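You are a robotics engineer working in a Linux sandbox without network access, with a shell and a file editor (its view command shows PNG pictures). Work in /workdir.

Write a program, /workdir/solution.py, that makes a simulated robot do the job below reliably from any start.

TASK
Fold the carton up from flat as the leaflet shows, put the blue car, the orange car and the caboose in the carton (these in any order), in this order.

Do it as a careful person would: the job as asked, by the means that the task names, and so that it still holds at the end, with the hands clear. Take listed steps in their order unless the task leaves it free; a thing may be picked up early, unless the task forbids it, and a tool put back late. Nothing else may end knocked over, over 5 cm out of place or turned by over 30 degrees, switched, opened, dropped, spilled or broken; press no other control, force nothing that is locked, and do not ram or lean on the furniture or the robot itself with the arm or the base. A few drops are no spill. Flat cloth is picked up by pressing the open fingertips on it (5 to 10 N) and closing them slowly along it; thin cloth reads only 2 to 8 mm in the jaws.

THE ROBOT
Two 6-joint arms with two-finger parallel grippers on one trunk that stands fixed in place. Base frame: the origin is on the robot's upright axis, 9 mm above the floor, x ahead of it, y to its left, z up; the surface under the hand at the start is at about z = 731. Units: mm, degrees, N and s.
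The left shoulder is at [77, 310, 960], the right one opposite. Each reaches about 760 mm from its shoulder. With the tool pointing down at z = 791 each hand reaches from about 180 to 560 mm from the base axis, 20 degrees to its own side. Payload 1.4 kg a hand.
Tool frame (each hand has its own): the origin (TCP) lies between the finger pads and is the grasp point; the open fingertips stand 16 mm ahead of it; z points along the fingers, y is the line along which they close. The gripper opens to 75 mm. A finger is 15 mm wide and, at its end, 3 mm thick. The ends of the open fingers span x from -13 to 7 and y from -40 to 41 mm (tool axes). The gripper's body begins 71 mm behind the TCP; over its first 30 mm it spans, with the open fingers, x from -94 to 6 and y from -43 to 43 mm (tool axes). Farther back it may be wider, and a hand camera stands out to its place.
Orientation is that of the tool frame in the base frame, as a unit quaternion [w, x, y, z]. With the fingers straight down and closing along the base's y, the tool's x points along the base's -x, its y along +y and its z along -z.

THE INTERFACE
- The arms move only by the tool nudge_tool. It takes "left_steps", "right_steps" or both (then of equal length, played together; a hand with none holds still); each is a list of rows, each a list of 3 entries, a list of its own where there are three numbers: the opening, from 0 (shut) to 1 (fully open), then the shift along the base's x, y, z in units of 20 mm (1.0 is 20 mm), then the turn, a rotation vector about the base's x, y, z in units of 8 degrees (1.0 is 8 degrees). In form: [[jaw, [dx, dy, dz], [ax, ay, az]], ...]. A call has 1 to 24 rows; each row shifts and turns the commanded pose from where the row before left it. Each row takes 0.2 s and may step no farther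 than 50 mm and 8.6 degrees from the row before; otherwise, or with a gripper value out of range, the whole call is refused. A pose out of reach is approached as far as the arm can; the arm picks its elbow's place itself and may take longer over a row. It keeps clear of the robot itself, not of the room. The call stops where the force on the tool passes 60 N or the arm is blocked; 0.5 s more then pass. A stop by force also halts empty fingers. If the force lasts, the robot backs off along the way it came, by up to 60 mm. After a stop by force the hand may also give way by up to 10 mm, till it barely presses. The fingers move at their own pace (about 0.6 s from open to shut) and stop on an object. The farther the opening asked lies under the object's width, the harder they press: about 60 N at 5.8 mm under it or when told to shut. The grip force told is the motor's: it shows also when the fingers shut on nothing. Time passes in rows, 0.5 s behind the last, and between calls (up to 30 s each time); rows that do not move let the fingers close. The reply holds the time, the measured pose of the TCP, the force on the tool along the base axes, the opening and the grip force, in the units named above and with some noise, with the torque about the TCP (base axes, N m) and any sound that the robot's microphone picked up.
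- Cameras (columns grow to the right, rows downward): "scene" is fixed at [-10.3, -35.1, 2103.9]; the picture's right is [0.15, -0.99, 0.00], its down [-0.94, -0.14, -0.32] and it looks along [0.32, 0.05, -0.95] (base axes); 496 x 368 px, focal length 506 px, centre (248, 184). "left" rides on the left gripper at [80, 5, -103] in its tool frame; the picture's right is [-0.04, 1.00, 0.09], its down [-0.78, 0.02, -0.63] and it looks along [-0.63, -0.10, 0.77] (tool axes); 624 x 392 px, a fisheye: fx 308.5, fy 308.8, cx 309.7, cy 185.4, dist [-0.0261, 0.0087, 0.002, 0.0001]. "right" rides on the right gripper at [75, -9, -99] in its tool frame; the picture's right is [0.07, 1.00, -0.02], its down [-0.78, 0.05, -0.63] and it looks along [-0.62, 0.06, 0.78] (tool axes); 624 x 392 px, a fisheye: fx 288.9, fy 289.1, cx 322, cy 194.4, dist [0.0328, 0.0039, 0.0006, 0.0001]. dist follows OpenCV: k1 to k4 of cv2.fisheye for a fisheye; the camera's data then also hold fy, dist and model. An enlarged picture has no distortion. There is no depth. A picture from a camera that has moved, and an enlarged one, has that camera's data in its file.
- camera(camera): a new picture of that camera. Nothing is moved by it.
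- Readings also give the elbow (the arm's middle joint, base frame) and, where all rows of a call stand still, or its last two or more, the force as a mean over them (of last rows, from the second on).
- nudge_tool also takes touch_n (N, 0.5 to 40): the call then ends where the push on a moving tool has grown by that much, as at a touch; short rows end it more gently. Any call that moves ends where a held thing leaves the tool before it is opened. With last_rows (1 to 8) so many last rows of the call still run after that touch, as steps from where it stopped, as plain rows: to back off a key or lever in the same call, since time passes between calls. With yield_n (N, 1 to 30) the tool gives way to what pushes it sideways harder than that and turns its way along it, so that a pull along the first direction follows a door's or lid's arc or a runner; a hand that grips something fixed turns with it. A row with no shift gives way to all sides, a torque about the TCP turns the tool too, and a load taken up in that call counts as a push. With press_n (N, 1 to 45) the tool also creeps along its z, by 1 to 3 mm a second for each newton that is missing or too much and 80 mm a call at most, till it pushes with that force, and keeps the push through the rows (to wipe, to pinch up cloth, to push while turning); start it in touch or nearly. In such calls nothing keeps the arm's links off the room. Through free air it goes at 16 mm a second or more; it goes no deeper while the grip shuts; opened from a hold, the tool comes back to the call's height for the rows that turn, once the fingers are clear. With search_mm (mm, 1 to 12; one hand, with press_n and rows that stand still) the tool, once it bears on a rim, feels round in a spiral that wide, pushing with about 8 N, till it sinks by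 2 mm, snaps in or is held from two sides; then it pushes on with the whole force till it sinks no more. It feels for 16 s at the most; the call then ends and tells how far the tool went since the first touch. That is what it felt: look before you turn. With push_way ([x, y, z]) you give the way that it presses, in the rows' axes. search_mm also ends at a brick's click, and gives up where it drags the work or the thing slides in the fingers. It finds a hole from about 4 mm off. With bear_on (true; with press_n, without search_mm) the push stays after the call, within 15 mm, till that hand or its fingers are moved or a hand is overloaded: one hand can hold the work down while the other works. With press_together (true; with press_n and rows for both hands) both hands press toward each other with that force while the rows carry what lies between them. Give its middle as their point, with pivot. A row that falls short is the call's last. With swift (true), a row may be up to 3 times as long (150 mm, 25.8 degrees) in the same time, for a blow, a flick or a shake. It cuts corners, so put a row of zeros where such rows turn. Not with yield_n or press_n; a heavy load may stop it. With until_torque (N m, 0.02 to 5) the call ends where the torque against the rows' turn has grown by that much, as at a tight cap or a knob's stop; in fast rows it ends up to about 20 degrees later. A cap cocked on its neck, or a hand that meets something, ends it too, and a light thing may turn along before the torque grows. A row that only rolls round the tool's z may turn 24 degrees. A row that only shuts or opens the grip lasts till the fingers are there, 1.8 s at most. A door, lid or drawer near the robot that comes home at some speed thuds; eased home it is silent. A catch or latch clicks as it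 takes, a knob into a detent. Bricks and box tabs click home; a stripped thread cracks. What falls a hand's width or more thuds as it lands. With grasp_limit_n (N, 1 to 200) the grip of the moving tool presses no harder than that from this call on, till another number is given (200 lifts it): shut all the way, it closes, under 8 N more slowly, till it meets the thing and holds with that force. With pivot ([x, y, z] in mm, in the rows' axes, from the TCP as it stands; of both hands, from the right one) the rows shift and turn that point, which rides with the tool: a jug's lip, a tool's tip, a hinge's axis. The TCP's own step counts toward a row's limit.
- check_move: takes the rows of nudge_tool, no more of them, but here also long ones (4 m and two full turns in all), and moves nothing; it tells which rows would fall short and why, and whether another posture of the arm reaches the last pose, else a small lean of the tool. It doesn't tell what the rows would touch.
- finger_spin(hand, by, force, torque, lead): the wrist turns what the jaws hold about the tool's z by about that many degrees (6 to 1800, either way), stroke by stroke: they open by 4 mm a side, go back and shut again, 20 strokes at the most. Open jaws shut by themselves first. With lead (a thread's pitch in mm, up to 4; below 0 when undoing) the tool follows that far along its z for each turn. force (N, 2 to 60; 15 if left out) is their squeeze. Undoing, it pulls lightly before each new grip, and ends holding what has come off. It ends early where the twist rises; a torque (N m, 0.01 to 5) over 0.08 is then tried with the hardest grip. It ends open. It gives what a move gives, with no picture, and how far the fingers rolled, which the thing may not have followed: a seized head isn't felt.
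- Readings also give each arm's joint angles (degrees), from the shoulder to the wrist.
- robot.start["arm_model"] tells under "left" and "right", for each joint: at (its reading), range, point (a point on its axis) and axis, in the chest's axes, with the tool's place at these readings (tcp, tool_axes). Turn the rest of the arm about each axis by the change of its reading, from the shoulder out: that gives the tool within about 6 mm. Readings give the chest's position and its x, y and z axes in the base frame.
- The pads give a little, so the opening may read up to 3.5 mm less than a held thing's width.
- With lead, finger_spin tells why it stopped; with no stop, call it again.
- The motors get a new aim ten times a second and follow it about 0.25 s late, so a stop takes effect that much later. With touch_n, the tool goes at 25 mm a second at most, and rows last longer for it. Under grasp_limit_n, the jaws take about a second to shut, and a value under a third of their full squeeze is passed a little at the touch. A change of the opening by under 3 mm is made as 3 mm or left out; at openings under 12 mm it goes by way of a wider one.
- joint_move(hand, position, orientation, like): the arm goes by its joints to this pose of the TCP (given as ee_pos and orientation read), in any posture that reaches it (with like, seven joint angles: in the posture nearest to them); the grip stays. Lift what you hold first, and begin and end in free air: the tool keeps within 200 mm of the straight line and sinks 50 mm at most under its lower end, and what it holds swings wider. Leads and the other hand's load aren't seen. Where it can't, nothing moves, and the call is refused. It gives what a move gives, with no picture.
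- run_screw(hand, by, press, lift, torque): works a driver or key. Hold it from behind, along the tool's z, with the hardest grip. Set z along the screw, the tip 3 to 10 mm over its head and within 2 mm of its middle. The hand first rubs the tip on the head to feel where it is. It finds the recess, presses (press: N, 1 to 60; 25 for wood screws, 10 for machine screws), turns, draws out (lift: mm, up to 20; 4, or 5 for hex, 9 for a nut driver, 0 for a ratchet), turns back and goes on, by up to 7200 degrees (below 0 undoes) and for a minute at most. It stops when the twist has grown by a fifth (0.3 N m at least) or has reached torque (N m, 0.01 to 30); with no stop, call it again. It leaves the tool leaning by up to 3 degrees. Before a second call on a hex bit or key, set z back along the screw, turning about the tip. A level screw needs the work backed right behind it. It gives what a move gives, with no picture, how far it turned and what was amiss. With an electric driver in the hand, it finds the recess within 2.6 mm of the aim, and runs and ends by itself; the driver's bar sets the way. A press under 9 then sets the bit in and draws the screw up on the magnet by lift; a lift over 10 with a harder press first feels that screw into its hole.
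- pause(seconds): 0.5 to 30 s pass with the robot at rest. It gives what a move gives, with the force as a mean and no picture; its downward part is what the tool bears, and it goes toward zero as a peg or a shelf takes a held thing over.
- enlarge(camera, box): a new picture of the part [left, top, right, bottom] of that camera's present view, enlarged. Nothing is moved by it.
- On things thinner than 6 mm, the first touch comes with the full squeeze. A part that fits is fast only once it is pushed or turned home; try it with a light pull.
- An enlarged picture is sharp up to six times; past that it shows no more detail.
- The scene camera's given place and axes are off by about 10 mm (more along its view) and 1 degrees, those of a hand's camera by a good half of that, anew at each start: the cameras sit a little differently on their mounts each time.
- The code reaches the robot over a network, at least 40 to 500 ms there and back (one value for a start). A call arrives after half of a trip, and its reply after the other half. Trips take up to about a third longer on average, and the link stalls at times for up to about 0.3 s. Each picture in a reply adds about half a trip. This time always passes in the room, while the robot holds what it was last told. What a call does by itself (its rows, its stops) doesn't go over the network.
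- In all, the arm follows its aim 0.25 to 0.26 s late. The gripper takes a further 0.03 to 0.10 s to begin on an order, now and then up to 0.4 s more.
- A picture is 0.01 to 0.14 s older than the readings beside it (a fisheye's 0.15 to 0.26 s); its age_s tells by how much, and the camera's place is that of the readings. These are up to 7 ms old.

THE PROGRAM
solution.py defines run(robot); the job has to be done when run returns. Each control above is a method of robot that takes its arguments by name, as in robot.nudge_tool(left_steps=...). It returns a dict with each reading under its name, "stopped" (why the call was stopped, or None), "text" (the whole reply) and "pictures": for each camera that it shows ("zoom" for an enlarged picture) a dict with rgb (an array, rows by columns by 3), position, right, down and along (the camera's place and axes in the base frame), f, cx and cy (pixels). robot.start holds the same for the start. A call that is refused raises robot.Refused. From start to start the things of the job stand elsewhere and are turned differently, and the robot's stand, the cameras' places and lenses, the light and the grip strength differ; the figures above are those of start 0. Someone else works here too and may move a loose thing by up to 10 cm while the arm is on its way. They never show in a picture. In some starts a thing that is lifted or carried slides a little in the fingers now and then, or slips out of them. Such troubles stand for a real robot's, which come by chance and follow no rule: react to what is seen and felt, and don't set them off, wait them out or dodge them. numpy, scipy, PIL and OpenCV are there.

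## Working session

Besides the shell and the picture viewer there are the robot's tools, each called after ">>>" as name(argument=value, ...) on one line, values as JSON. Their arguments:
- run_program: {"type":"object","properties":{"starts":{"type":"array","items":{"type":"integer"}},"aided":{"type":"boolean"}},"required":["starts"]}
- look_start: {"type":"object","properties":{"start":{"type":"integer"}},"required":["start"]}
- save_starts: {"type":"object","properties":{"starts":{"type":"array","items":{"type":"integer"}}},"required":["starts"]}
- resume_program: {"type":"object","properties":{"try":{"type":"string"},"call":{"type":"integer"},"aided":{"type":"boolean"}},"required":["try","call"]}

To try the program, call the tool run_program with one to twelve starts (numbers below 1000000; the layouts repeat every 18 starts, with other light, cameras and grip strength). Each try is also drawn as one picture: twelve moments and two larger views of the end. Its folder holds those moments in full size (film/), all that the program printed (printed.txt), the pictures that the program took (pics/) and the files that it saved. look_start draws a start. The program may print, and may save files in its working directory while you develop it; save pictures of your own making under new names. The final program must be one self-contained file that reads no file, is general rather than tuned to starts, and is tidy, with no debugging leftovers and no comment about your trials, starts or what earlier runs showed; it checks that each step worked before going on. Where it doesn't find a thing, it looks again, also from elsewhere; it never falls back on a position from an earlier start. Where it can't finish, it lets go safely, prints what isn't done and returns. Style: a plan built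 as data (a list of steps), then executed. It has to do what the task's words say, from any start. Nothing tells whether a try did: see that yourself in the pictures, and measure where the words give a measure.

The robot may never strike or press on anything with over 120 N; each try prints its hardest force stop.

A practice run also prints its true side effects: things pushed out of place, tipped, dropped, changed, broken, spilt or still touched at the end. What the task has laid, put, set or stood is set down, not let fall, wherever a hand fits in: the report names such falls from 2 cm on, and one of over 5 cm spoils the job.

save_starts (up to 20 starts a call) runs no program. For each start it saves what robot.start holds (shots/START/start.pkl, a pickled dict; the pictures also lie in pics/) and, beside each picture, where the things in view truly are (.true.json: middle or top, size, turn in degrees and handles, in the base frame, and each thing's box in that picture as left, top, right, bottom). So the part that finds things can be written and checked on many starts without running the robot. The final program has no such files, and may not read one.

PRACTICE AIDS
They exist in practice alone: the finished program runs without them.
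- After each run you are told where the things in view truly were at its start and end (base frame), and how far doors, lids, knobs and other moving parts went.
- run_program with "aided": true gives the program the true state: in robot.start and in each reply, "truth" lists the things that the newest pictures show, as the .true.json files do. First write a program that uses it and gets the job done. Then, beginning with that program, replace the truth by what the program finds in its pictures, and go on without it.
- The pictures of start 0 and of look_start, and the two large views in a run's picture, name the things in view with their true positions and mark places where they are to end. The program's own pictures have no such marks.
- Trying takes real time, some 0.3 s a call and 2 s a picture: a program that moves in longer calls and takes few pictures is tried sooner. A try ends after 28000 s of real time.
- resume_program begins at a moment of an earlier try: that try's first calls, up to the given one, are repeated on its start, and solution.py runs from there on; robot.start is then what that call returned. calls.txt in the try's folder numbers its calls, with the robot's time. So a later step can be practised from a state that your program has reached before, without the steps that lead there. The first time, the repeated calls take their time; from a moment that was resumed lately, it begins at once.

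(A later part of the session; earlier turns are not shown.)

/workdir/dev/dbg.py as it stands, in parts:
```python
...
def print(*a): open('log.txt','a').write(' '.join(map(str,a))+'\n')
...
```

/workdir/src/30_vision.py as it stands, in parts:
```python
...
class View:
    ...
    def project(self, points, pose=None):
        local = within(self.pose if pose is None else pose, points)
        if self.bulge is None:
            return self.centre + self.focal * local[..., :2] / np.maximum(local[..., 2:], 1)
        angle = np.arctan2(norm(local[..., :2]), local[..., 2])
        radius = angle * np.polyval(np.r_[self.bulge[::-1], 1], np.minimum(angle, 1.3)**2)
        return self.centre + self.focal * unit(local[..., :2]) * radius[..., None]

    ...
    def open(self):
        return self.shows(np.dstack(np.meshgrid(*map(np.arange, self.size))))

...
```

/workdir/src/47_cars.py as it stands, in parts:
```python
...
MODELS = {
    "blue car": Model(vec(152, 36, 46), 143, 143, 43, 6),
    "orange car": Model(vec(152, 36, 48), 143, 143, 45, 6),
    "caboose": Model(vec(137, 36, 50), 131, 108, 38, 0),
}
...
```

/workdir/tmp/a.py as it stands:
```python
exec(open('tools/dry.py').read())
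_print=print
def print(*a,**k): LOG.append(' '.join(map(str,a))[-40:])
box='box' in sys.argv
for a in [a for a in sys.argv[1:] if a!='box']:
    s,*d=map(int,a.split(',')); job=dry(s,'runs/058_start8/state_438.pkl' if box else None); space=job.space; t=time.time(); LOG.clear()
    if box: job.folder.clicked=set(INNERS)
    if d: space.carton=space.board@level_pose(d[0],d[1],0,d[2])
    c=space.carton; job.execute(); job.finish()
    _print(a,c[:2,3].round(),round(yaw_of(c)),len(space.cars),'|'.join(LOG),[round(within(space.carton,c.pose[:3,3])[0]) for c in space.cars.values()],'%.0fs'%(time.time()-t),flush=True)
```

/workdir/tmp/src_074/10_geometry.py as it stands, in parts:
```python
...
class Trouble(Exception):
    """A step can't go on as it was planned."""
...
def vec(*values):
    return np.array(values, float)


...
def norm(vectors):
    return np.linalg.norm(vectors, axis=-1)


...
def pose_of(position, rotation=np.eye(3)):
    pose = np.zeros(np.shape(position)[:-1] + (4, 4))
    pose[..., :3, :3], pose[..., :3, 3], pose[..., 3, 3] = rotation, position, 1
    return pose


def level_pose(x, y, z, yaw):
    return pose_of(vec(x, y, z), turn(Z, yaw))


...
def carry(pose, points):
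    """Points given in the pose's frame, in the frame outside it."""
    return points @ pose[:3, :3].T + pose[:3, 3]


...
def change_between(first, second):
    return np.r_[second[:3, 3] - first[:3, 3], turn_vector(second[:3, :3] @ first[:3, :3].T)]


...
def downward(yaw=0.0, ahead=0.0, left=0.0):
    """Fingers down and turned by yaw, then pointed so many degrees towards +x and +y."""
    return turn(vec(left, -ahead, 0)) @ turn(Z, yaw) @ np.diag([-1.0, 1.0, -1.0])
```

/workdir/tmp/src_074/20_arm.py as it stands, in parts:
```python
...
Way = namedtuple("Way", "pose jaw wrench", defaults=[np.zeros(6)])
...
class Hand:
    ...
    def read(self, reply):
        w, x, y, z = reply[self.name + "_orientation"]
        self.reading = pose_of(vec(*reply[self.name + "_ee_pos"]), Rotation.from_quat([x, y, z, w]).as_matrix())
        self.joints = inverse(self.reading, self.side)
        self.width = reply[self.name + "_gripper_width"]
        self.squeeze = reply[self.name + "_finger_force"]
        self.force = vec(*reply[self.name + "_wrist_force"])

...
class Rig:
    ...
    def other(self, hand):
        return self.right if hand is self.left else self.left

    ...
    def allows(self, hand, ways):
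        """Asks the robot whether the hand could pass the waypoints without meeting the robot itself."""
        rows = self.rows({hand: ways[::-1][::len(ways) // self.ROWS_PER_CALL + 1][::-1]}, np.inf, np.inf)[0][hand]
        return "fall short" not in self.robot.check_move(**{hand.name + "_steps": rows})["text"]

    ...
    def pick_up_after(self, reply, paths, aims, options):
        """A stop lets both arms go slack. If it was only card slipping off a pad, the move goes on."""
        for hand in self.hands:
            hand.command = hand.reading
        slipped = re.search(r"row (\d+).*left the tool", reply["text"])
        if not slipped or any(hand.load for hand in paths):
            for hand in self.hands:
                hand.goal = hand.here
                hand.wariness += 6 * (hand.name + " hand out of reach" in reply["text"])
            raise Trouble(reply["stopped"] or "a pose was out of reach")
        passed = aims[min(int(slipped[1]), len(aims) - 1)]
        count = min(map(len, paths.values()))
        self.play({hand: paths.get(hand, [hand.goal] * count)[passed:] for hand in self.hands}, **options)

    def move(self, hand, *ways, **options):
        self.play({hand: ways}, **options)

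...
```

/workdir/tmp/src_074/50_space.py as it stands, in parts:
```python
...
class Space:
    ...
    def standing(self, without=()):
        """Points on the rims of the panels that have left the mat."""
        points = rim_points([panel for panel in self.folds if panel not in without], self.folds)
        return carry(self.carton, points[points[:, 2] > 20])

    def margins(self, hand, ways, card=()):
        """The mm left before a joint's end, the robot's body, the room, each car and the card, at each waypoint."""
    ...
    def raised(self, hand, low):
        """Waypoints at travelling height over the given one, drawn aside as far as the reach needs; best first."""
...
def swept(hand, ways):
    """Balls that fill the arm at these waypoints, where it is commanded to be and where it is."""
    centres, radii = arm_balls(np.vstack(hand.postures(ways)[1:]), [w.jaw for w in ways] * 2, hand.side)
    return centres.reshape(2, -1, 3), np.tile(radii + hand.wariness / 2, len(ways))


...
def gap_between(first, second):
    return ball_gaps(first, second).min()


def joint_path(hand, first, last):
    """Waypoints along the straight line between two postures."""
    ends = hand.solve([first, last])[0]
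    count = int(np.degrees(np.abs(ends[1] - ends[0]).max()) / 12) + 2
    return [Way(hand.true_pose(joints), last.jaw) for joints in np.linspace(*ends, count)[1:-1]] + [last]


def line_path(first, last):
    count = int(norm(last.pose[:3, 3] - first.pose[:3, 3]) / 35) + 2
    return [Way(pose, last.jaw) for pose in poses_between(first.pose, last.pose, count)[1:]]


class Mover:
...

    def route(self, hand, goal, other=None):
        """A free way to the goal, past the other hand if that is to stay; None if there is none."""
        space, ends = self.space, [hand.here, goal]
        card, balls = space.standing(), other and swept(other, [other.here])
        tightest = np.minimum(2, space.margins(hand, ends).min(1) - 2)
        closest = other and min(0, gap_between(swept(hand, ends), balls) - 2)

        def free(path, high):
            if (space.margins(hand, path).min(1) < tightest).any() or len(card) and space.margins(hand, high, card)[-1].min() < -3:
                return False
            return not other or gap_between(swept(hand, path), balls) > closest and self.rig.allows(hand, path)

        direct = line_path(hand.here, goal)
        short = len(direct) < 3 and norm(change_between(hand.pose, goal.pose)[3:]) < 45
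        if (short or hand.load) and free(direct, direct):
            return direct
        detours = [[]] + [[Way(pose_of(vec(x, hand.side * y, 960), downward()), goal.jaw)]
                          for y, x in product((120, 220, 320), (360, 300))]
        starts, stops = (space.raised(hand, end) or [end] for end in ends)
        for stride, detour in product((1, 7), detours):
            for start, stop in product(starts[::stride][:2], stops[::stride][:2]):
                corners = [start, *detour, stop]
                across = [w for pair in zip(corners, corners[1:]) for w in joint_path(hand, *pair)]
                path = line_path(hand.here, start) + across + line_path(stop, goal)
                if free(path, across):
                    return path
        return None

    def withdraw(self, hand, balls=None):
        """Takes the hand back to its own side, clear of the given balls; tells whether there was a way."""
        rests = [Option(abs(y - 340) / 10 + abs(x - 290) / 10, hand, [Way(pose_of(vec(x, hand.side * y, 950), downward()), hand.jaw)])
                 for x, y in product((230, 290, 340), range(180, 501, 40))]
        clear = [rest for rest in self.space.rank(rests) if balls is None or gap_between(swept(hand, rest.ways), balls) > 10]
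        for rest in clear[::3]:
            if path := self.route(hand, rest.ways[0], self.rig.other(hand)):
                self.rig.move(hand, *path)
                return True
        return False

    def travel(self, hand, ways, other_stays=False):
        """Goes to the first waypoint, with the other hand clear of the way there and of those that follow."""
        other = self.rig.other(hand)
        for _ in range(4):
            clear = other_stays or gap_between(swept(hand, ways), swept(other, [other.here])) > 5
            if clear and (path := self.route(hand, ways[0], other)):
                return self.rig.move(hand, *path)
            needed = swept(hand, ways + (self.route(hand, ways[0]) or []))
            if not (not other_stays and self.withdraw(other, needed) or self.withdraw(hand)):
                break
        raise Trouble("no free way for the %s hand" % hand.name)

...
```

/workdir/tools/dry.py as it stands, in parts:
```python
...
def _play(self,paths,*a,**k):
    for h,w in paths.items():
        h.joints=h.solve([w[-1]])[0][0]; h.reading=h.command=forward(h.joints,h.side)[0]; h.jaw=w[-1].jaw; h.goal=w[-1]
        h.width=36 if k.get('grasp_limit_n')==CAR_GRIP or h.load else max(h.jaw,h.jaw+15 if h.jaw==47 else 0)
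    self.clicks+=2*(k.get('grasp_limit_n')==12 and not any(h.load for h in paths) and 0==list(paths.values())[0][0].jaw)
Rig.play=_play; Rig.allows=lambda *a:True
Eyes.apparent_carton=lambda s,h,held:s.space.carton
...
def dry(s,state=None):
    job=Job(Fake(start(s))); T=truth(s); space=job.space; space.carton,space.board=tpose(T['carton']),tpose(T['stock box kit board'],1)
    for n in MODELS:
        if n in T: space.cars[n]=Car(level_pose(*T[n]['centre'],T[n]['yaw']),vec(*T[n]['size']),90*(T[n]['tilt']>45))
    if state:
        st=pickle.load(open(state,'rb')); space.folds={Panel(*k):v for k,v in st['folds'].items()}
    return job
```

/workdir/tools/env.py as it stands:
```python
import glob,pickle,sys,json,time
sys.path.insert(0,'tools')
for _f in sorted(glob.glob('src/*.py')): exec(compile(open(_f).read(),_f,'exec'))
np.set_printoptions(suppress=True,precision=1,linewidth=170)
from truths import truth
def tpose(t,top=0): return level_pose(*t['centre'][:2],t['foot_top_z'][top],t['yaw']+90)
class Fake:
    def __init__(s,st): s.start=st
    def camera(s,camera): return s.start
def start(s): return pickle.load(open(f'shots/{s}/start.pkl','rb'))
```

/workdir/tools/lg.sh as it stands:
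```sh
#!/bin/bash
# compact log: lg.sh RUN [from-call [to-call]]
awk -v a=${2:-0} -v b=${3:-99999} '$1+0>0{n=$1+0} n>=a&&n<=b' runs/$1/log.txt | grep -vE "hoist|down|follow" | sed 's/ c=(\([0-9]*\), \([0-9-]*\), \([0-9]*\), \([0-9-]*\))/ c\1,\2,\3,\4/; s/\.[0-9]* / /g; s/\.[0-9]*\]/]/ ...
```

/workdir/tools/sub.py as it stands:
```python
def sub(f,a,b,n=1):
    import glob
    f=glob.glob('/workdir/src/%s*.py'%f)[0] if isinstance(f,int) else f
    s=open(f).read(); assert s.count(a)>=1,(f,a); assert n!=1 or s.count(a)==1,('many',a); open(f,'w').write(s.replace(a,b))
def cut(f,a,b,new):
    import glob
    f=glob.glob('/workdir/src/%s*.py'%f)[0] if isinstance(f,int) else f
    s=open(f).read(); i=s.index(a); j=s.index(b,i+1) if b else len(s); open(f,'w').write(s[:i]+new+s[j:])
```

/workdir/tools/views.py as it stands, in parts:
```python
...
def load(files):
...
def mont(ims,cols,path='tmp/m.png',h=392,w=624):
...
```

```bash
cd /workdir && python3 - <<'EOF'
exec(open('tools/sub.py').read())
cut(50,'    def route(self','    def withdraw','''    def routes(self, hand, goal, other=None):
        """Free ways to the goal, the shortest first; they keep clear of the other hand if that is given."""
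        space, ends = self.space, [hand.here, goal]
        card, balls = space.standing(), other and swept(other, [other.here])
        tightest = np.minimum(2, space.margins(hand, ends).min(1) - 2)
        closest = other and min(0, gap_between(swept(hand, ends), balls) - 2)

        def free(path, high):
            if (space.margins(hand, path).min(1) < tightest).any() or len(card) and space.margins(hand, high, card)[-1].min() < -3:
                return False
            return not other or gap_between(swept(hand, path), balls) > closest

        direct = line_path(hand.here, goal)
        short = len(direct) < 3 and norm(change_between(hand.pose, goal.pose)[3:]) < 45
        if (short or hand.load) and free(direct, direct):
            yield direct
        detours = [[]] + [[Way(pose_of(vec(x, hand.side * y, 960), downward()), goal.jaw)]
                          for y, x in product((120, 220, 320), (360, 300))]
        starts, stops = (space.raised(hand, end) or [end] for end in ends)
        for stride, detour in product((1, 7), detours):
            for start, stop in product(starts[::stride][:2], stops[::stride][:2]):
                corners = [start, *detour, stop]
                across = [w for pair in zip(corners, corners[1:]) for w in joint_path(hand, *pair)]
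                path = line_path(hand.here, start) + across + line_path(stop, goal)
                if free(path, across):
                    yield path
                    break

    def go(self, hand, goal):
        """Takes the first way to the goal that the robot itself allows; tells whether there was one."""
        for path in self.routes(hand, goal, self.rig.other(hand)):
            if self.rig.allows(hand, path):
                self.rig.move(hand, *path)
                return True
        return False

''')
cut(50,"        for rest in clear[::3]:","    def travel","        return any(self.go(hand, rest.ways[0]) for rest in clear[::3])\n\n")
sub(50,'''            if clear and (path := self.route(hand, ways[0], other)):
                return self.rig.move(hand, *path)
            needed = swept(hand, ways + (self.route(hand, ways[0]) or []))
''','''            if clear and self.go(hand, ways[0]):
                return
            needed = swept(hand, ways + next(self.routes(hand, ways[0]), []))
''')
sub(50,'''        raise Trouble("no free way''','''        hand.wariness += 6
        raise Trouble("no free way''')
cut('tools/dry.py',"    self.clicks+=","Rig.play","    self.clicks+=2*(k.get('grasp_limit_n')==50)\n")
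EOF
export OMP_NUM_THREADS=1; (python3 tmp/a.py 22 1 2 3 4 5 6 7 8 > tmp/o1 2>&1 & python3 tmp/a.py 0 9 10 11 12 13 14 15 16 17 > tmp/o2 2>&1; wait) & tools/lg.sh 074_start29 514 660; grep follow runs/074_start29/log.txt | tail -12;  grep follow runs/074_start20/log.txt | tail -8; tools/lg.sh 074_start20 628 655
```

```text
514 t1165 r1548 c233 LOOK 89 89 90 90 90 90 90 90 179 179 err 0 0 0 0 0 0 0 0 0 0 | -1 -1 0 bl(47 0 27 t0)[0 -1 -1 y1 r0 L+0]
== orange car 0 sb0
522 located or[-11 -3 -5 y1 r0 L+0]
While trying to put the cars in the carton: the orange car isn't where it was
538 t1207 r1577 c236 LOOK 89 89 90 90 90 90 90 90 179 179 err 0 0 0 0 0 0 0 0 0 0 | -1 1 0 bl(47 0 27 t0)[8 -1 -1 y0 r0 L+0]
== caboose 2 sb0
546 located ca[-1 -2 -2 y1 r0 L-7]
555 at car l [0 0 5] w66 g0 F [0 1 2] H2 
556 grip l [3 1 4] w38 g10 F [-2 -1 2] H2 
561 hover l sh0 [-1 0 -0] [ 0 0 -0]
563 near l [-1 3 13] w38 g9 F [-2 2 1] H2 
564 low l [-1 1 4] w38 g9 F [ 3 -5 15] H2 
565 up l [ 0 -0 -5 ] w47 g0 F [ 0 1 -3] H1 c413,-87,742,-88
580 located ca[17 8 1 y0 r0 L+7]
580 t1275 r1631 c241 LOOK 89 89 90 90 90 90 90 90 179 179 err 0 0 0 0 0 0 0 0 0 0 | -1 0 1 bl(47 0 27 t0)[-1 -1 -1 y1 r0 L+0]
== orange car 0 sb1
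588 located or[3 -3 -1 y1 r0 L+0]
597 at car r [0 0 0] w66 g0 F [ 0 -1 3] H1 
598 grip r [0 1 0 ] w35 g10 F [-1 0 3] H1 
 ! 599 stopped in row 8 (right hand): the held thing left the tool; the commanded pose is now the measured one
While trying to put the cars in the carton: the orange car isn't in the fingers
608 match 1 sh0.85
616 located ca[0 0 1 y0 r0 L+7]
624 located or[7 -18 -5 y0 r-90 L+0]
624 t1343 r1681 c247 LOOK 89 89 90 90 90 90 90 90 179 179 err 0 0 0 0 0 0 0 0 0 0 | 0 -1 1 bl(47 0 27 t0)[2 1 -1 y0 r0 L+0] c
== orange car 8 sb2
632 located or[4 -15 -5 y0 r-90 L+0]
638 at car r [-1 0 0] w57 g0 F [-4 1 3] H-2 
639 grip r [-1 1 -0] w44 g10 F [-7 2 4] H-1 
644 hover r sh0 [-2 -0 -0] [-0 0 0]
647 near r [-3 0 15] w44 g10 F [-3 0 7] H-2 
648 low r [-5 -0 8] w44 g10 F [-13 -2 35] H-2 
649 up r [-2 2 -0] w53 g0 F [ 1 1 -4] H-1 c418,-86,742,-88
656 match 2 sh0.79
656 t1395 r1737 c257 LOOK 89 89 90 90 90 90 90 90 179 179 err 0 0 0 0 0 0 0 0 0 0 | 0 -1 1 bl(49 2 27 t0)[1 0 -1 y0 r0 L+0] c
END 660 1409.0
417 follow or[3 -10 -5 y2 r0 L+0] 0.14 of 72 -1 -5 -4
495 follow bl[1 0 -1 y0 r0 L+0] 0.73 of 260 5 -2 0
528 follow or[3 -1 -1 y1 r0 L+0] 0.76 of 269 14 2 4
552 follow ca[-6 0 -2 y0 r0 L-7] 0.56 of 224 -5 2 0
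572 follow ca[1 10 -2 y12 r0 L-7] 0.02 of 344 0 7 0
594 follow or[-2 -1 -1 y1 r0 L+0] 0.73 of 263 -5 1 0
608 follow ca[1 -3 -2 y0 r0 L-7] 0.00 of 285 -1 -6 0
616 follow or[-17 39 10 y-11 r0 L+0] -0.09 of 128 -15 -8 -3
636 follow or[5 -13 -5 y1 r-90 L+0] 0.98 of 174 1 2 0
656 follow ca[3 5 -2 y4 r0 L-7] 0.09 of 194 -3 -5 0
610 follow ca[7 -2 -1 y-1 r0 L-1] 0.33 of 98 7 -3 0
643 follow bl[-9 2 -1 y0 r0 L+0] 0.67 of 276 12 -1 0
666 follow or[3 1 -1 y0 r0 L+0] 0.68 of 228 1 4 0
699 follow ca[4 2 -1 y2 r0 L+0] 0.61 of 203 1 -2 0
719 follow ca[-1 -2 -1 y0 r0 L+0] 0.18 of 285 -3 -3 0
734 follow bl[-6 1 -1 y0 r0 L+0] 0.67 of 275 4 -1 0
760 follow ca[-1 -2 -1 y-2 r0 L+0] 0.17 of 421 7 -4 0
760 follow bl[0 1 -1 y0 r0 L+0] 0.34 of 540 -4 -1 0
628 match 2 sh0.89
628 t1276 r1820 c367 LOOK 90 91 90 90 90 90 90 90 179 179 err 0 -1 0 0 0 0 0 0 0 0 | 1 3 1
== blue car 12 sb0
636 located bl[4 1 -1 y0 r0 L+0]
While trying to put the cars in the carton: the blue car isn't where it was
 ! 646 left hand out of reach, approached as far as the arm can: row 5 (row 5: joint 4 at its end (1 is at the shoulder); sho
654 t1321 r1854 c376 LOOK 90 91 90 90 90 90 90 90 179 179 err 0 -1 0 0 0 0 0 0 0 0 | 1 1 1
== orange car 10 sb0
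```

```bash
cd /workdir && cat > tmp/c.py <<'EOF'
exec(open('tools/views.py').read())
ims=[]; n=[k for k in MODELS if k.startswith(sys.argv[2])][0]
for k in sys.argv[3:]:
    rig,space,views,true,tf,d=load(['runs/%s/view_%03d.pkl'%(sys.argv[1],int(k))]); v=views[0]; T=d['T'][n]
    P=d['shift']@level_pose(*T['centre'],T['yaw']); u=v.project(P[:3,3]).astype(int); a,b=max(0,u[0]-130),max(0,u[1]-95)
    im=cv2.resize(v.rgb[b:b+190,a:a+260].astype(np.uint8),None,fx=2,fy=2)
    for q in v.project(carry(P,vec(*product((-.5,.5),repeat=3))*T['size'])): cv2.circle(im,tuple(((q-(a,b))*2).astype(int).tolist()),2,(255,0,255),-1)
    ims.append(im)
print({k:v for k,v in T.items() if k in('centre','size','yaw','tilt','foot_top_z')})
mont(ims,3,h=304,w=416)
EOF
python3 tmp/c.py 074_start29 or 628 632 636
```

```text
{'centre': [283.0, -473.0, 755.0], 'size': [152.0, 36.0, 46.0], 'yaw': -11.0, 'tilt': 96, 'foot_top_z': [731.0, 778.0]}
```

View /workdir/tmp/m.png

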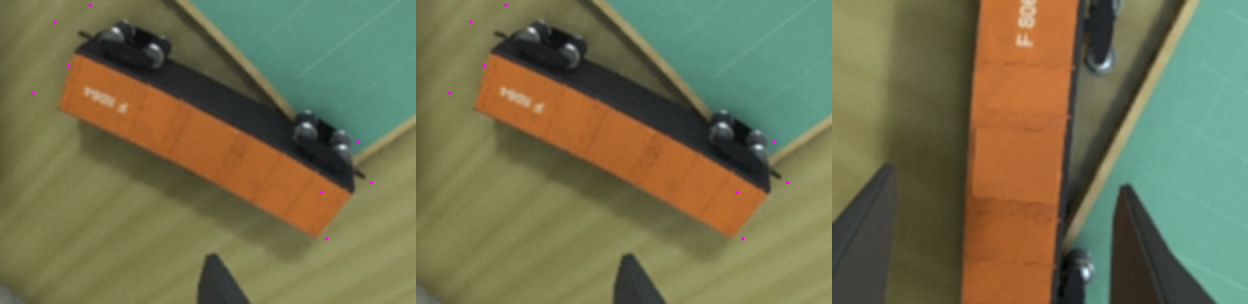

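```bash
cd /workdir && ls && wc -l src/*.py && cat tmp/o1 | tail -60 && cat tmp/o2 | tail -60
```

```text
build.sh
dev
pics
runs
shots
solution.py
src
start0
tmp
tools
   113 src/10_geometry.py
   263 src/20_arm.py
   198 src/30_vision.py
   135 src/40_carton.py
   197 src/45_tracking.py
   151 src/47_cars.py
   196 src/50_space.py
   232 src/60_eyes.py
   559 src/70_folding.py
   142 src/75_packing.py
   105 src/80_job.py
  2291 total
```

```bash
cd /workdir && cat src/10_geometry.py src/20_arm.py
```

```text
"""Folds a roll-end carton up from its flat blank and packs three model cars into it.

Units are mm, N and degrees (joint vectors: radians). A pose is a 4 x 4 matrix.
The carton's frame lies under the middle of its floor: x towards the back wall,
y towards the left side wall, z up from the mat.
"""
import re
from collections import Counter, namedtuple
from contextlib import suppress
from copy import copy
from functools import partial
from itertools import permutations, product

import cv2
import numpy as np
from scipy.optimize import least_squares
from scipy.spatial.distance import cdist
from scipy.spatial.transform import Rotation

X, Y, Z = np.eye(3)


class Trouble(Exception):
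    """A step can't go on as it was planned."""


class NoRoom(Trouble):
    """The hands can't get at the work where it lies."""


# ---------------------------------------------------------------- geometry

def vec(*values):
    return np.array(values, float)


def first_of(pair):
    return pair[0]


def sin(degrees):
    return np.sin(np.radians(degrees))


def cos(degrees):
    return np.cos(np.radians(degrees))


def norm(vectors):
    return np.linalg.norm(vectors, axis=-1)


def unit(vectors):
    return vectors / (norm(vectors)[..., None] + 1e-12)


def turn(axis, degrees=1.0):
    return Rotation.from_rotvec(np.radians(np.multiply(axis, degrees))).as_matrix()


def turn_vector(rotation):
    return np.degrees(Rotation.from_matrix(rotation).as_rotvec())


def pose_of(position, rotation=np.eye(3)):
    pose = np.zeros(np.shape(position)[:-1] + (4, 4))
    pose[..., :3, :3], pose[..., :3, 3], pose[..., 3, 3] = rotation, position, 1
    return pose


def level_pose(x, y, z, yaw):
    return pose_of(vec(x, y, z), turn(Z, yaw))


def yaw_of(pose):
    return np.degrees(np.arctan2(pose[1, 0], pose[0, 0]))


def carry(pose, points):
    """Points given in the pose's frame, in the frame outside it."""
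    return points @ pose[:3, :3].T + pose[:3, 3]


def within(pose, points):
    """Points given outside, in the pose's own frame."""
    return (points - pose[:3, 3]) @ pose[:3, :3]


def nudged(pose, change):
    """The pose shifted by change[:3] and turned on the spot by change[3:]."""
    return pose_of(pose[:3, 3] + change[:3], turn(change[3:]) @ pose[:3, :3])


def change_between(first, second):
    return np.r_[second[:3, 3] - first[:3, 3], turn_vector(second[:3, :3] @ first[:3, :3].T)]


def poses_between(first, last, count):
    change = change_between(first, last)
    return [nudged(first, change * share) for share in np.linspace(0, 1, count)]


def box_distance(points, low, high):
    """Signed distance of points from a box that lies along the axes."""
    beyond = np.maximum(np.subtract(low, points), points - high)
    return norm(np.maximum(beyond, 0)) + np.minimum(beyond.max(-1), 0)


def downward(yaw=0.0, ahead=0.0, left=0.0):
    """Fingers down and turned by yaw, then pointed so many degrees towards +x and +y."""
    return turn(vec(left, -ahead, 0)) @ turn(Z, yaw) @ np.diag([-1.0, 1.0, -1.0])


# ---------------------------------------------------------------- the arms

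SHOULDER = vec(60, 300, 960)
SHOULDER_OFFSET = 20.0
LINKS = vec(264.0, 252.24, 74.0)
ELBOW_CRANK = np.radians(13.76)
WRIST_TO_TCP = vec(44.0, 0, 166.3)
JOINT_LOW = np.radians([-140, -80, 26, -87, -85, -116])
JOINT_HIGH = np.radians([140, 115, 165, 87, 85, 116])
JOINT_STIFFNESS = vec(350, 350, 350, 17, 14, 11.5) * 1000
FULL_JAW = 75.0
TIP = vec(1.5, 0, 16)

# Balls (x, y, z, radius) that fill the hand, in the tool's frame; a finger's y counts from its pad.
FINGER_BALLS = np.array([
    (1.5, 0, 12, 5), (1, 0, 3, 6), (-9, 0, 1, 5), (0, 2, -10, 7), (-18, 1, -12, 6),
    (-3, 6, -26, 10), (-30, 3, -26, 8), (-6, 10, -46, 14), (-46, 6, -46, 14)], float)
FINGER_CORNERS = np.array([
    (7, 0, 16), (7, 3, 16), (-4, 0, 16), (-4, 3, 16), (7, 7, -6), (-26, 4, -6), (7, 23, -44), (-64, 0, -44),
    (7, 23, -71), (7, 0, -71), (-85, 0, -71)], float)
FINGER_RIDGES = vec(((7, 3, 16), (7, 10, -20)), ((-4, 3, 16), (-40, 4, -20)))
PALM_CORNERS = np.array(list(product((-94, 6), (-50, 0, 50), (-62, -90))), float)
HAND_BALLS = np.array([
    (-16, 22, -78, 24), (-16, -22, -78, 24), (-72, 22, -78, 24), (-72, -22, -78, 24),
    (-44, 0, -115, 32), (-44, 0, -165, 36), (87, 0, -116, 20), (55, 0, -112, 9), (22, 0, -108, 9)], float)


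def axis_turns(axis, angles):
    """Rotation matrices about the x, y or z axis (0, 1, 2) for an array of radians."""
    a, b = (axis + 1) % 3, (axis + 2) % 3
    result = np.zeros(np.shape(angles) + (3, 3))
    result[..., axis, axis] = 1
    result[..., a, a] = result[..., b, b] = np.cos(angles)
    result[..., b, a], result[..., a, b] = np.sin(angles), -np.sin(angles)
    return result


def forward(joints, side):
    """Tool poses, and a point and the axis of each joint, for joint vectors."""
    heading = axis_turns(2, joints[..., 0])
    outward, across = heading[..., 0], heading[..., 1]
    pitch = np.cumsum(joints[..., 1:4], -1) - (0, ELBOW_CRANK, 0)
    points = [SHOULDER * (1, side, 1) + 0 * outward]
    points.append(points[0] + SHOULDER_OFFSET * outward)
    for k, length in enumerate(LINKS):
        angle = pitch[..., k, None]
        points.append(points[-1] + length * (np.sin(angle) * outward + np.cos(angle) * Z))
    wrist = heading @ axis_turns(1, pitch[..., 2])
    tool = wrist @ axis_turns(0, joints[..., 4]) @ axis_turns(2, joints[..., 5])
    axes = [heading[..., 2], across, across, across, wrist[..., 0], tool[..., 2]]
    pose = pose_of(points[-1] + tool @ WRIST_TO_TCP, tool)
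    return pose, np.stack(points + points[-1:], -2), np.stack(axes, -2)


def inverse(poses, side):
    """Joint vectors for tool poses; beyond the reach the elbow comes out straight."""
    tool = poses[..., :3, :3]
    wrist = poses[..., :3, 3] - tool @ WRIST_TO_TCP - SHOULDER * (1, side, 1)
    heading = np.arctan2(wrist[..., 1], wrist[..., 0])
    local = axis_turns(2, -heading) @ tool
    pitch = np.arctan2(local[..., 0, 2], local[..., 2, 2]) % (2 * np.pi)
    swing = -np.arcsin(np.clip(local[..., 1, 2], -1, 1))
    roll = np.arctan2(local[..., 1, 0], local[..., 1, 1])
    out = norm(wrist[..., :2]) - SHOULDER_OFFSET - LINKS[2] * np.sin(pitch)
    up = wrist[..., 2] - LINKS[2] * np.cos(pitch)
    upper, fore = LINKS[:2]
    bend = np.arccos(np.clip((out**2 + up**2 - upper**2 - fore**2) / (2 * upper * fore), -1, 1))
    lift = np.arctan2(out, up) - np.arctan2(fore * np.sin(bend), upper + fore * np.cos(bend))
    elbow = bend + ELBOW_CRANK
    return np.stack([heading, lift, elbow, pitch - lift - elbow, swing, roll], -1)


def arm_balls(joints, jaws, side):
    """Centres (poses x balls x 3) and radii of balls that fill fingers, hand and forearm."""
    poses, points, axes = forward(joints, side)
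    balls = np.vstack([FINGER_BALLS, FINGER_BALLS * (1, -1, 1, 1), HAND_BALLS])
    slide = np.repeat([0.5, -0.5, 0], [len(FINGER_BALLS)] * 2 + [len(HAND_BALLS)])
    local = balls[:, :3] + np.multiply.outer(np.outer(jaws, slide), Y)
    hand = local @ poses[:, :3, :3].transpose(0, 2, 1) + poses[:, None, :3, 3]
    elbow, wrist = points[:, 2], points[:, 3]
    motor = 0.85 * points[:, 4] + 0.15 * wrist - 68 * axes[:, 4]
    arm = [motor] + [wrist + share * (elbow - wrist) for share in np.linspace(0, 1, 6)]
    return np.concatenate([hand, np.stack(arm, 1)], 1), np.r_[balls[:, 3], 40, 51, 36, 33, 33, 36, 58]


# A waypoint: the tool's true pose, its opening, and the force and torque that it is to exert there.
Way = namedtuple("Way", "pose jaw wrench", defaults=[np.zeros(6)])


def way(frame, point, rotation, jaw, at=TIP, force=(0, 0, 0)):
    """Puts the tool's point `at` on a point, pushing there with a force; all in the given frame."""
    bare = Way(frame @ pose_of(point - rotation @ at, rotation), jaw)
    return pushing(bare, at, frame[:3, :3] @ force)


def pushing(waypoint, at, force):
    lever = waypoint.pose[:3, :3] @ at
    return waypoint._replace(wrench=waypoint.wrench + np.r_[force, np.cross(lever, force)])


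def shifted(waypoint, shift):
    return Way(pose_of(waypoint.pose[:3, 3] + shift, waypoint.pose[:3, :3]), waypoint.jaw)


class Hand:
    """One arm: what it reads, what it was told, and how its readings differ from the truth."""

    JOINTS, MOUNT, BASE, SAG = slice(0, 6), slice(6, 12), slice(12, 18), 18
    USUAL_ERRORS = np.r_[np.zeros(18), 2.0]
    ERROR_SPREAD = vec(1, 1.2, 2, 2.5, 2.5, 3.5, 6, 6, 6, 0.7, 0.7, 0.7, 7, 7, 7, 0.7, 1, 0.5, 1.5)

    def __init__(self, name, side, reply):
        self.name, self.side = name, side
        self.errors = self.USUAL_ERRORS.copy()
        self.load = None
        self.wariness = 0.0
        self.cast = PLAIN_CAST
        self.read(reply)
        self.command, self.jaw = self.reading, min(self.width, FULL_JAW)
        self.goal = self.here

    def read(self, reply):
        w, x, y, z = reply[self.name + "_orientation"]
        self.reading = pose_of(vec(*reply[self.name + "_ee_pos"]), Rotation.from_quat([x, y, z, w]).as_matrix())
        self.joints = inverse(self.reading, self.side)
        self.width = reply[self.name + "_gripper_width"]
        self.squeeze = reply[self.name + "_finger_force"]
        self.force = vec(*reply[self.name + "_wrist_force"])

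    def joint_errors(self, joints, errors):
        result = np.zeros_like(joints) + errors[self.JOINTS]
        pitch = np.cumsum(joints[..., 1:4], -1)[..., 1:] - (ELBOW_CRANK, 0)
        result[..., 2] += errors[self.SAG] * (np.sin(pitch) @ LINKS[1:] - 240) / 300
        return np.radians(result)

    def true_pose(self, joints, errors=None):
        errors = self.errors if errors is None else errors
        return nudged(forward(joints + self.joint_errors(joints, errors), self.side)[0], errors[self.BASE])

    def camera_pose(self, view, errors=None):
        errors = self.errors if errors is None else errors
        return self.true_pose(view.joints, errors) @ nudged(view.mount, errors[self.MOUNT])

    @property
    def pose(self):
        return self.true_pose(self.joints)

    @property
    def here(self):
        return Way(self.pose, self.jaw)

    def balls(self):
        """Balls that fill the whole arm as it stands."""
        joints = inverse(self.pose, self.side)
        centres, radii = arm_balls(joints[None], [self.width], self.side)
        upper_arm = np.linspace(*forward(joints, self.side)[1][1:3], 5)
        return np.vstack([centres[0], upper_arm]), np.r_[radii, [45] * 5]

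    def solve(self, ways):
        """Joint readings at the waypoints, and the commands that make the soft joints push as asked."""
        poses, base = np.array([w.pose for w in ways]), self.errors[self.BASE]
        joints = inverse(pose_of(poses[:, :3, 3] - base[:3], turn(-base[3:]) @ poses[:, :3, :3]), self.side)
        joints -= self.joint_errors(joints, self.errors)
        tools, points, axes = forward(joints, self.side)
        wrench = np.array([w.wrench for w in ways])[:, None]
        torque = np.cross(tools[:, None, :3, 3] - points, wrench[..., :3]) + wrench[..., 3:]
        return joints, joints + (torque * axes).sum(-1) / JOINT_STIFFNESS

    def postures(self, ways):
        """The joints at the waypoints as read, as commanded and as they truly stand."""
        return *self.solve(ways), inverse(np.array([w.pose for w in ways]), self.side)


class Rig:
    """The robot: turns waypoints into rows of nudge_tool and takes pictures."""

    ROWS_PER_CALL = 24

    def __init__(self, robot):
        self.robot = robot
        self.left, self.right = Hand("left", 1, robot.start), Hand("right", -1, robot.start)
        self.hands = [self.left, self.right]
        self.clicks = 0

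    def other(self, hand):
        return self.right if hand is self.left else self.left

    def rows(self, paths, step, swing):
        """Rows for hands that pass their waypoints together, the waypoint of each row, and the last commands."""
        poses = {hand: [hand.command, *forward(hand.solve(ways)[1], hand.side)[0]] for hand, ways in paths.items()}
        rows, aims = {hand: [] for hand in paths}, []
        for k in range(min(map(len, paths.values()))):
            changes = {hand: change_between(*poses[hand][k:k + 2]) for hand in paths}
            count = int(max(max(norm(c[:3]) / step, norm(c[3:]) / swing) for c in changes.values())) + 1
            aims += [k] * count
            for hand, change in changes.items():
                jaw = float(np.clip(paths[hand][k].jaw / FULL_JAW, 0, 1))
                rows[hand] += [[jaw, (change[:3] / count / 20).tolist(), (change[3:] / count / 8).tolist()]] * count
        return rows, aims, {hand: poses[hand][-1] for hand in paths}

    def allows(self, hand, ways):
        """Asks the robot whether the hand could pass the waypoints without meeting the robot itself."""
        rows = self.rows({hand: ways[::-1][::len(ways) // self.ROWS_PER_CALL + 1][::-1]}, np.inf, np.inf)[0][hand]
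        return "fall short" not in self.robot.check_move(**{hand.name + "_steps": rows})["text"]

    def play(self, paths, step=40.0, swing=8.0, **options):
        """Moves through the waypoints, at most step mm and swing degrees in a row."""
        rows, aims, ends = self.rows(paths, step, swing)
        for first in range(0, len(aims), self.ROWS_PER_CALL):
            batch = {hand: hand_rows[first:first + self.ROWS_PER_CALL] for hand, hand_rows in rows.items()}
            reply = self.robot.nudge_tool(**{hand.name + "_steps": batch[hand] for hand in batch}, **options)
            self.clicks += reply["text"].count("click")
            for hand in self.hands:
                hand.read(reply)
            for hand in batch:
                hand.jaw = batch[hand][-1][0] * FULL_JAW
            if reply["stopped"] or "out of reach" in reply["text"]:
                return self.pick_up_after(reply, paths, aims[first:], dict(options, step=step, swing=swing))
        for hand, end in ends.items():
            hand.command, hand.goal = end, paths[hand][-1]

    def pick_up_after(self, reply, paths, aims, options):
        """A stop lets both arms go slack. If it was only card slipping off a pad, the move goes on."""
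        for hand in self.hands:
            hand.command = hand.reading
        slipped = re.search(r"row (\d+).*left the tool", reply["text"])
        if not slipped or any(hand.load for hand in paths):
            for hand in self.hands:
                hand.goal = hand.here
                hand.wariness += 6 * (hand.name + " hand out of reach" in reply["text"])
            raise Trouble(reply["stopped"] or "a pose was out of reach")
        passed = aims[min(int(slipped[1]), len(aims) - 1)]
        count = min(map(len, paths.values()))
        self.play({hand: paths.get(hand, [hand.goal] * count)[passed:] for hand in self.hands}, **options)

    def move(self, hand, *ways, **options):
        self.play({hand: ways}, **options)

    def settle(self, hand, goal, tolerance=1.5):
        """In free air: takes out what the soft joints have left of the way to the goal."""
        for _ in range(3):
            hand.command = hand.reading
            if norm(change_between(hand.pose, goal.pose) * (1, 1, 0.5, 1, 1, 0.5)) < tolerance:
                break
            self.move(hand, goal, goal, step=10)

    def hand_view(self, hand):
        view = View(self.robot.camera(camera=hand.name)["pictures"][hand.name])
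        view.hand, view.joints, view.mount = hand, hand.joints, np.linalg.inv(hand.reading) @ view.told
        view.pose, view.cast = hand.camera_pose(view), hand.cast
        for sign in (1, -1):
            view.hide(carry(hand.pose, (FINGER_CORNERS + hand.width / 2 * Y) * (1, sign, 1)), 12)
        view.hide(carry(hand.pose, PALM_CORNERS), 12)
        view.hide_balls(*self.other(hand).balls())
        return view

    def scene_view(self):
        view = View(self.robot.camera(camera="scene")["pictures"]["scene"])
        for hand in self.hands:
            view.hide_balls(*hand.balls())
        return view
```

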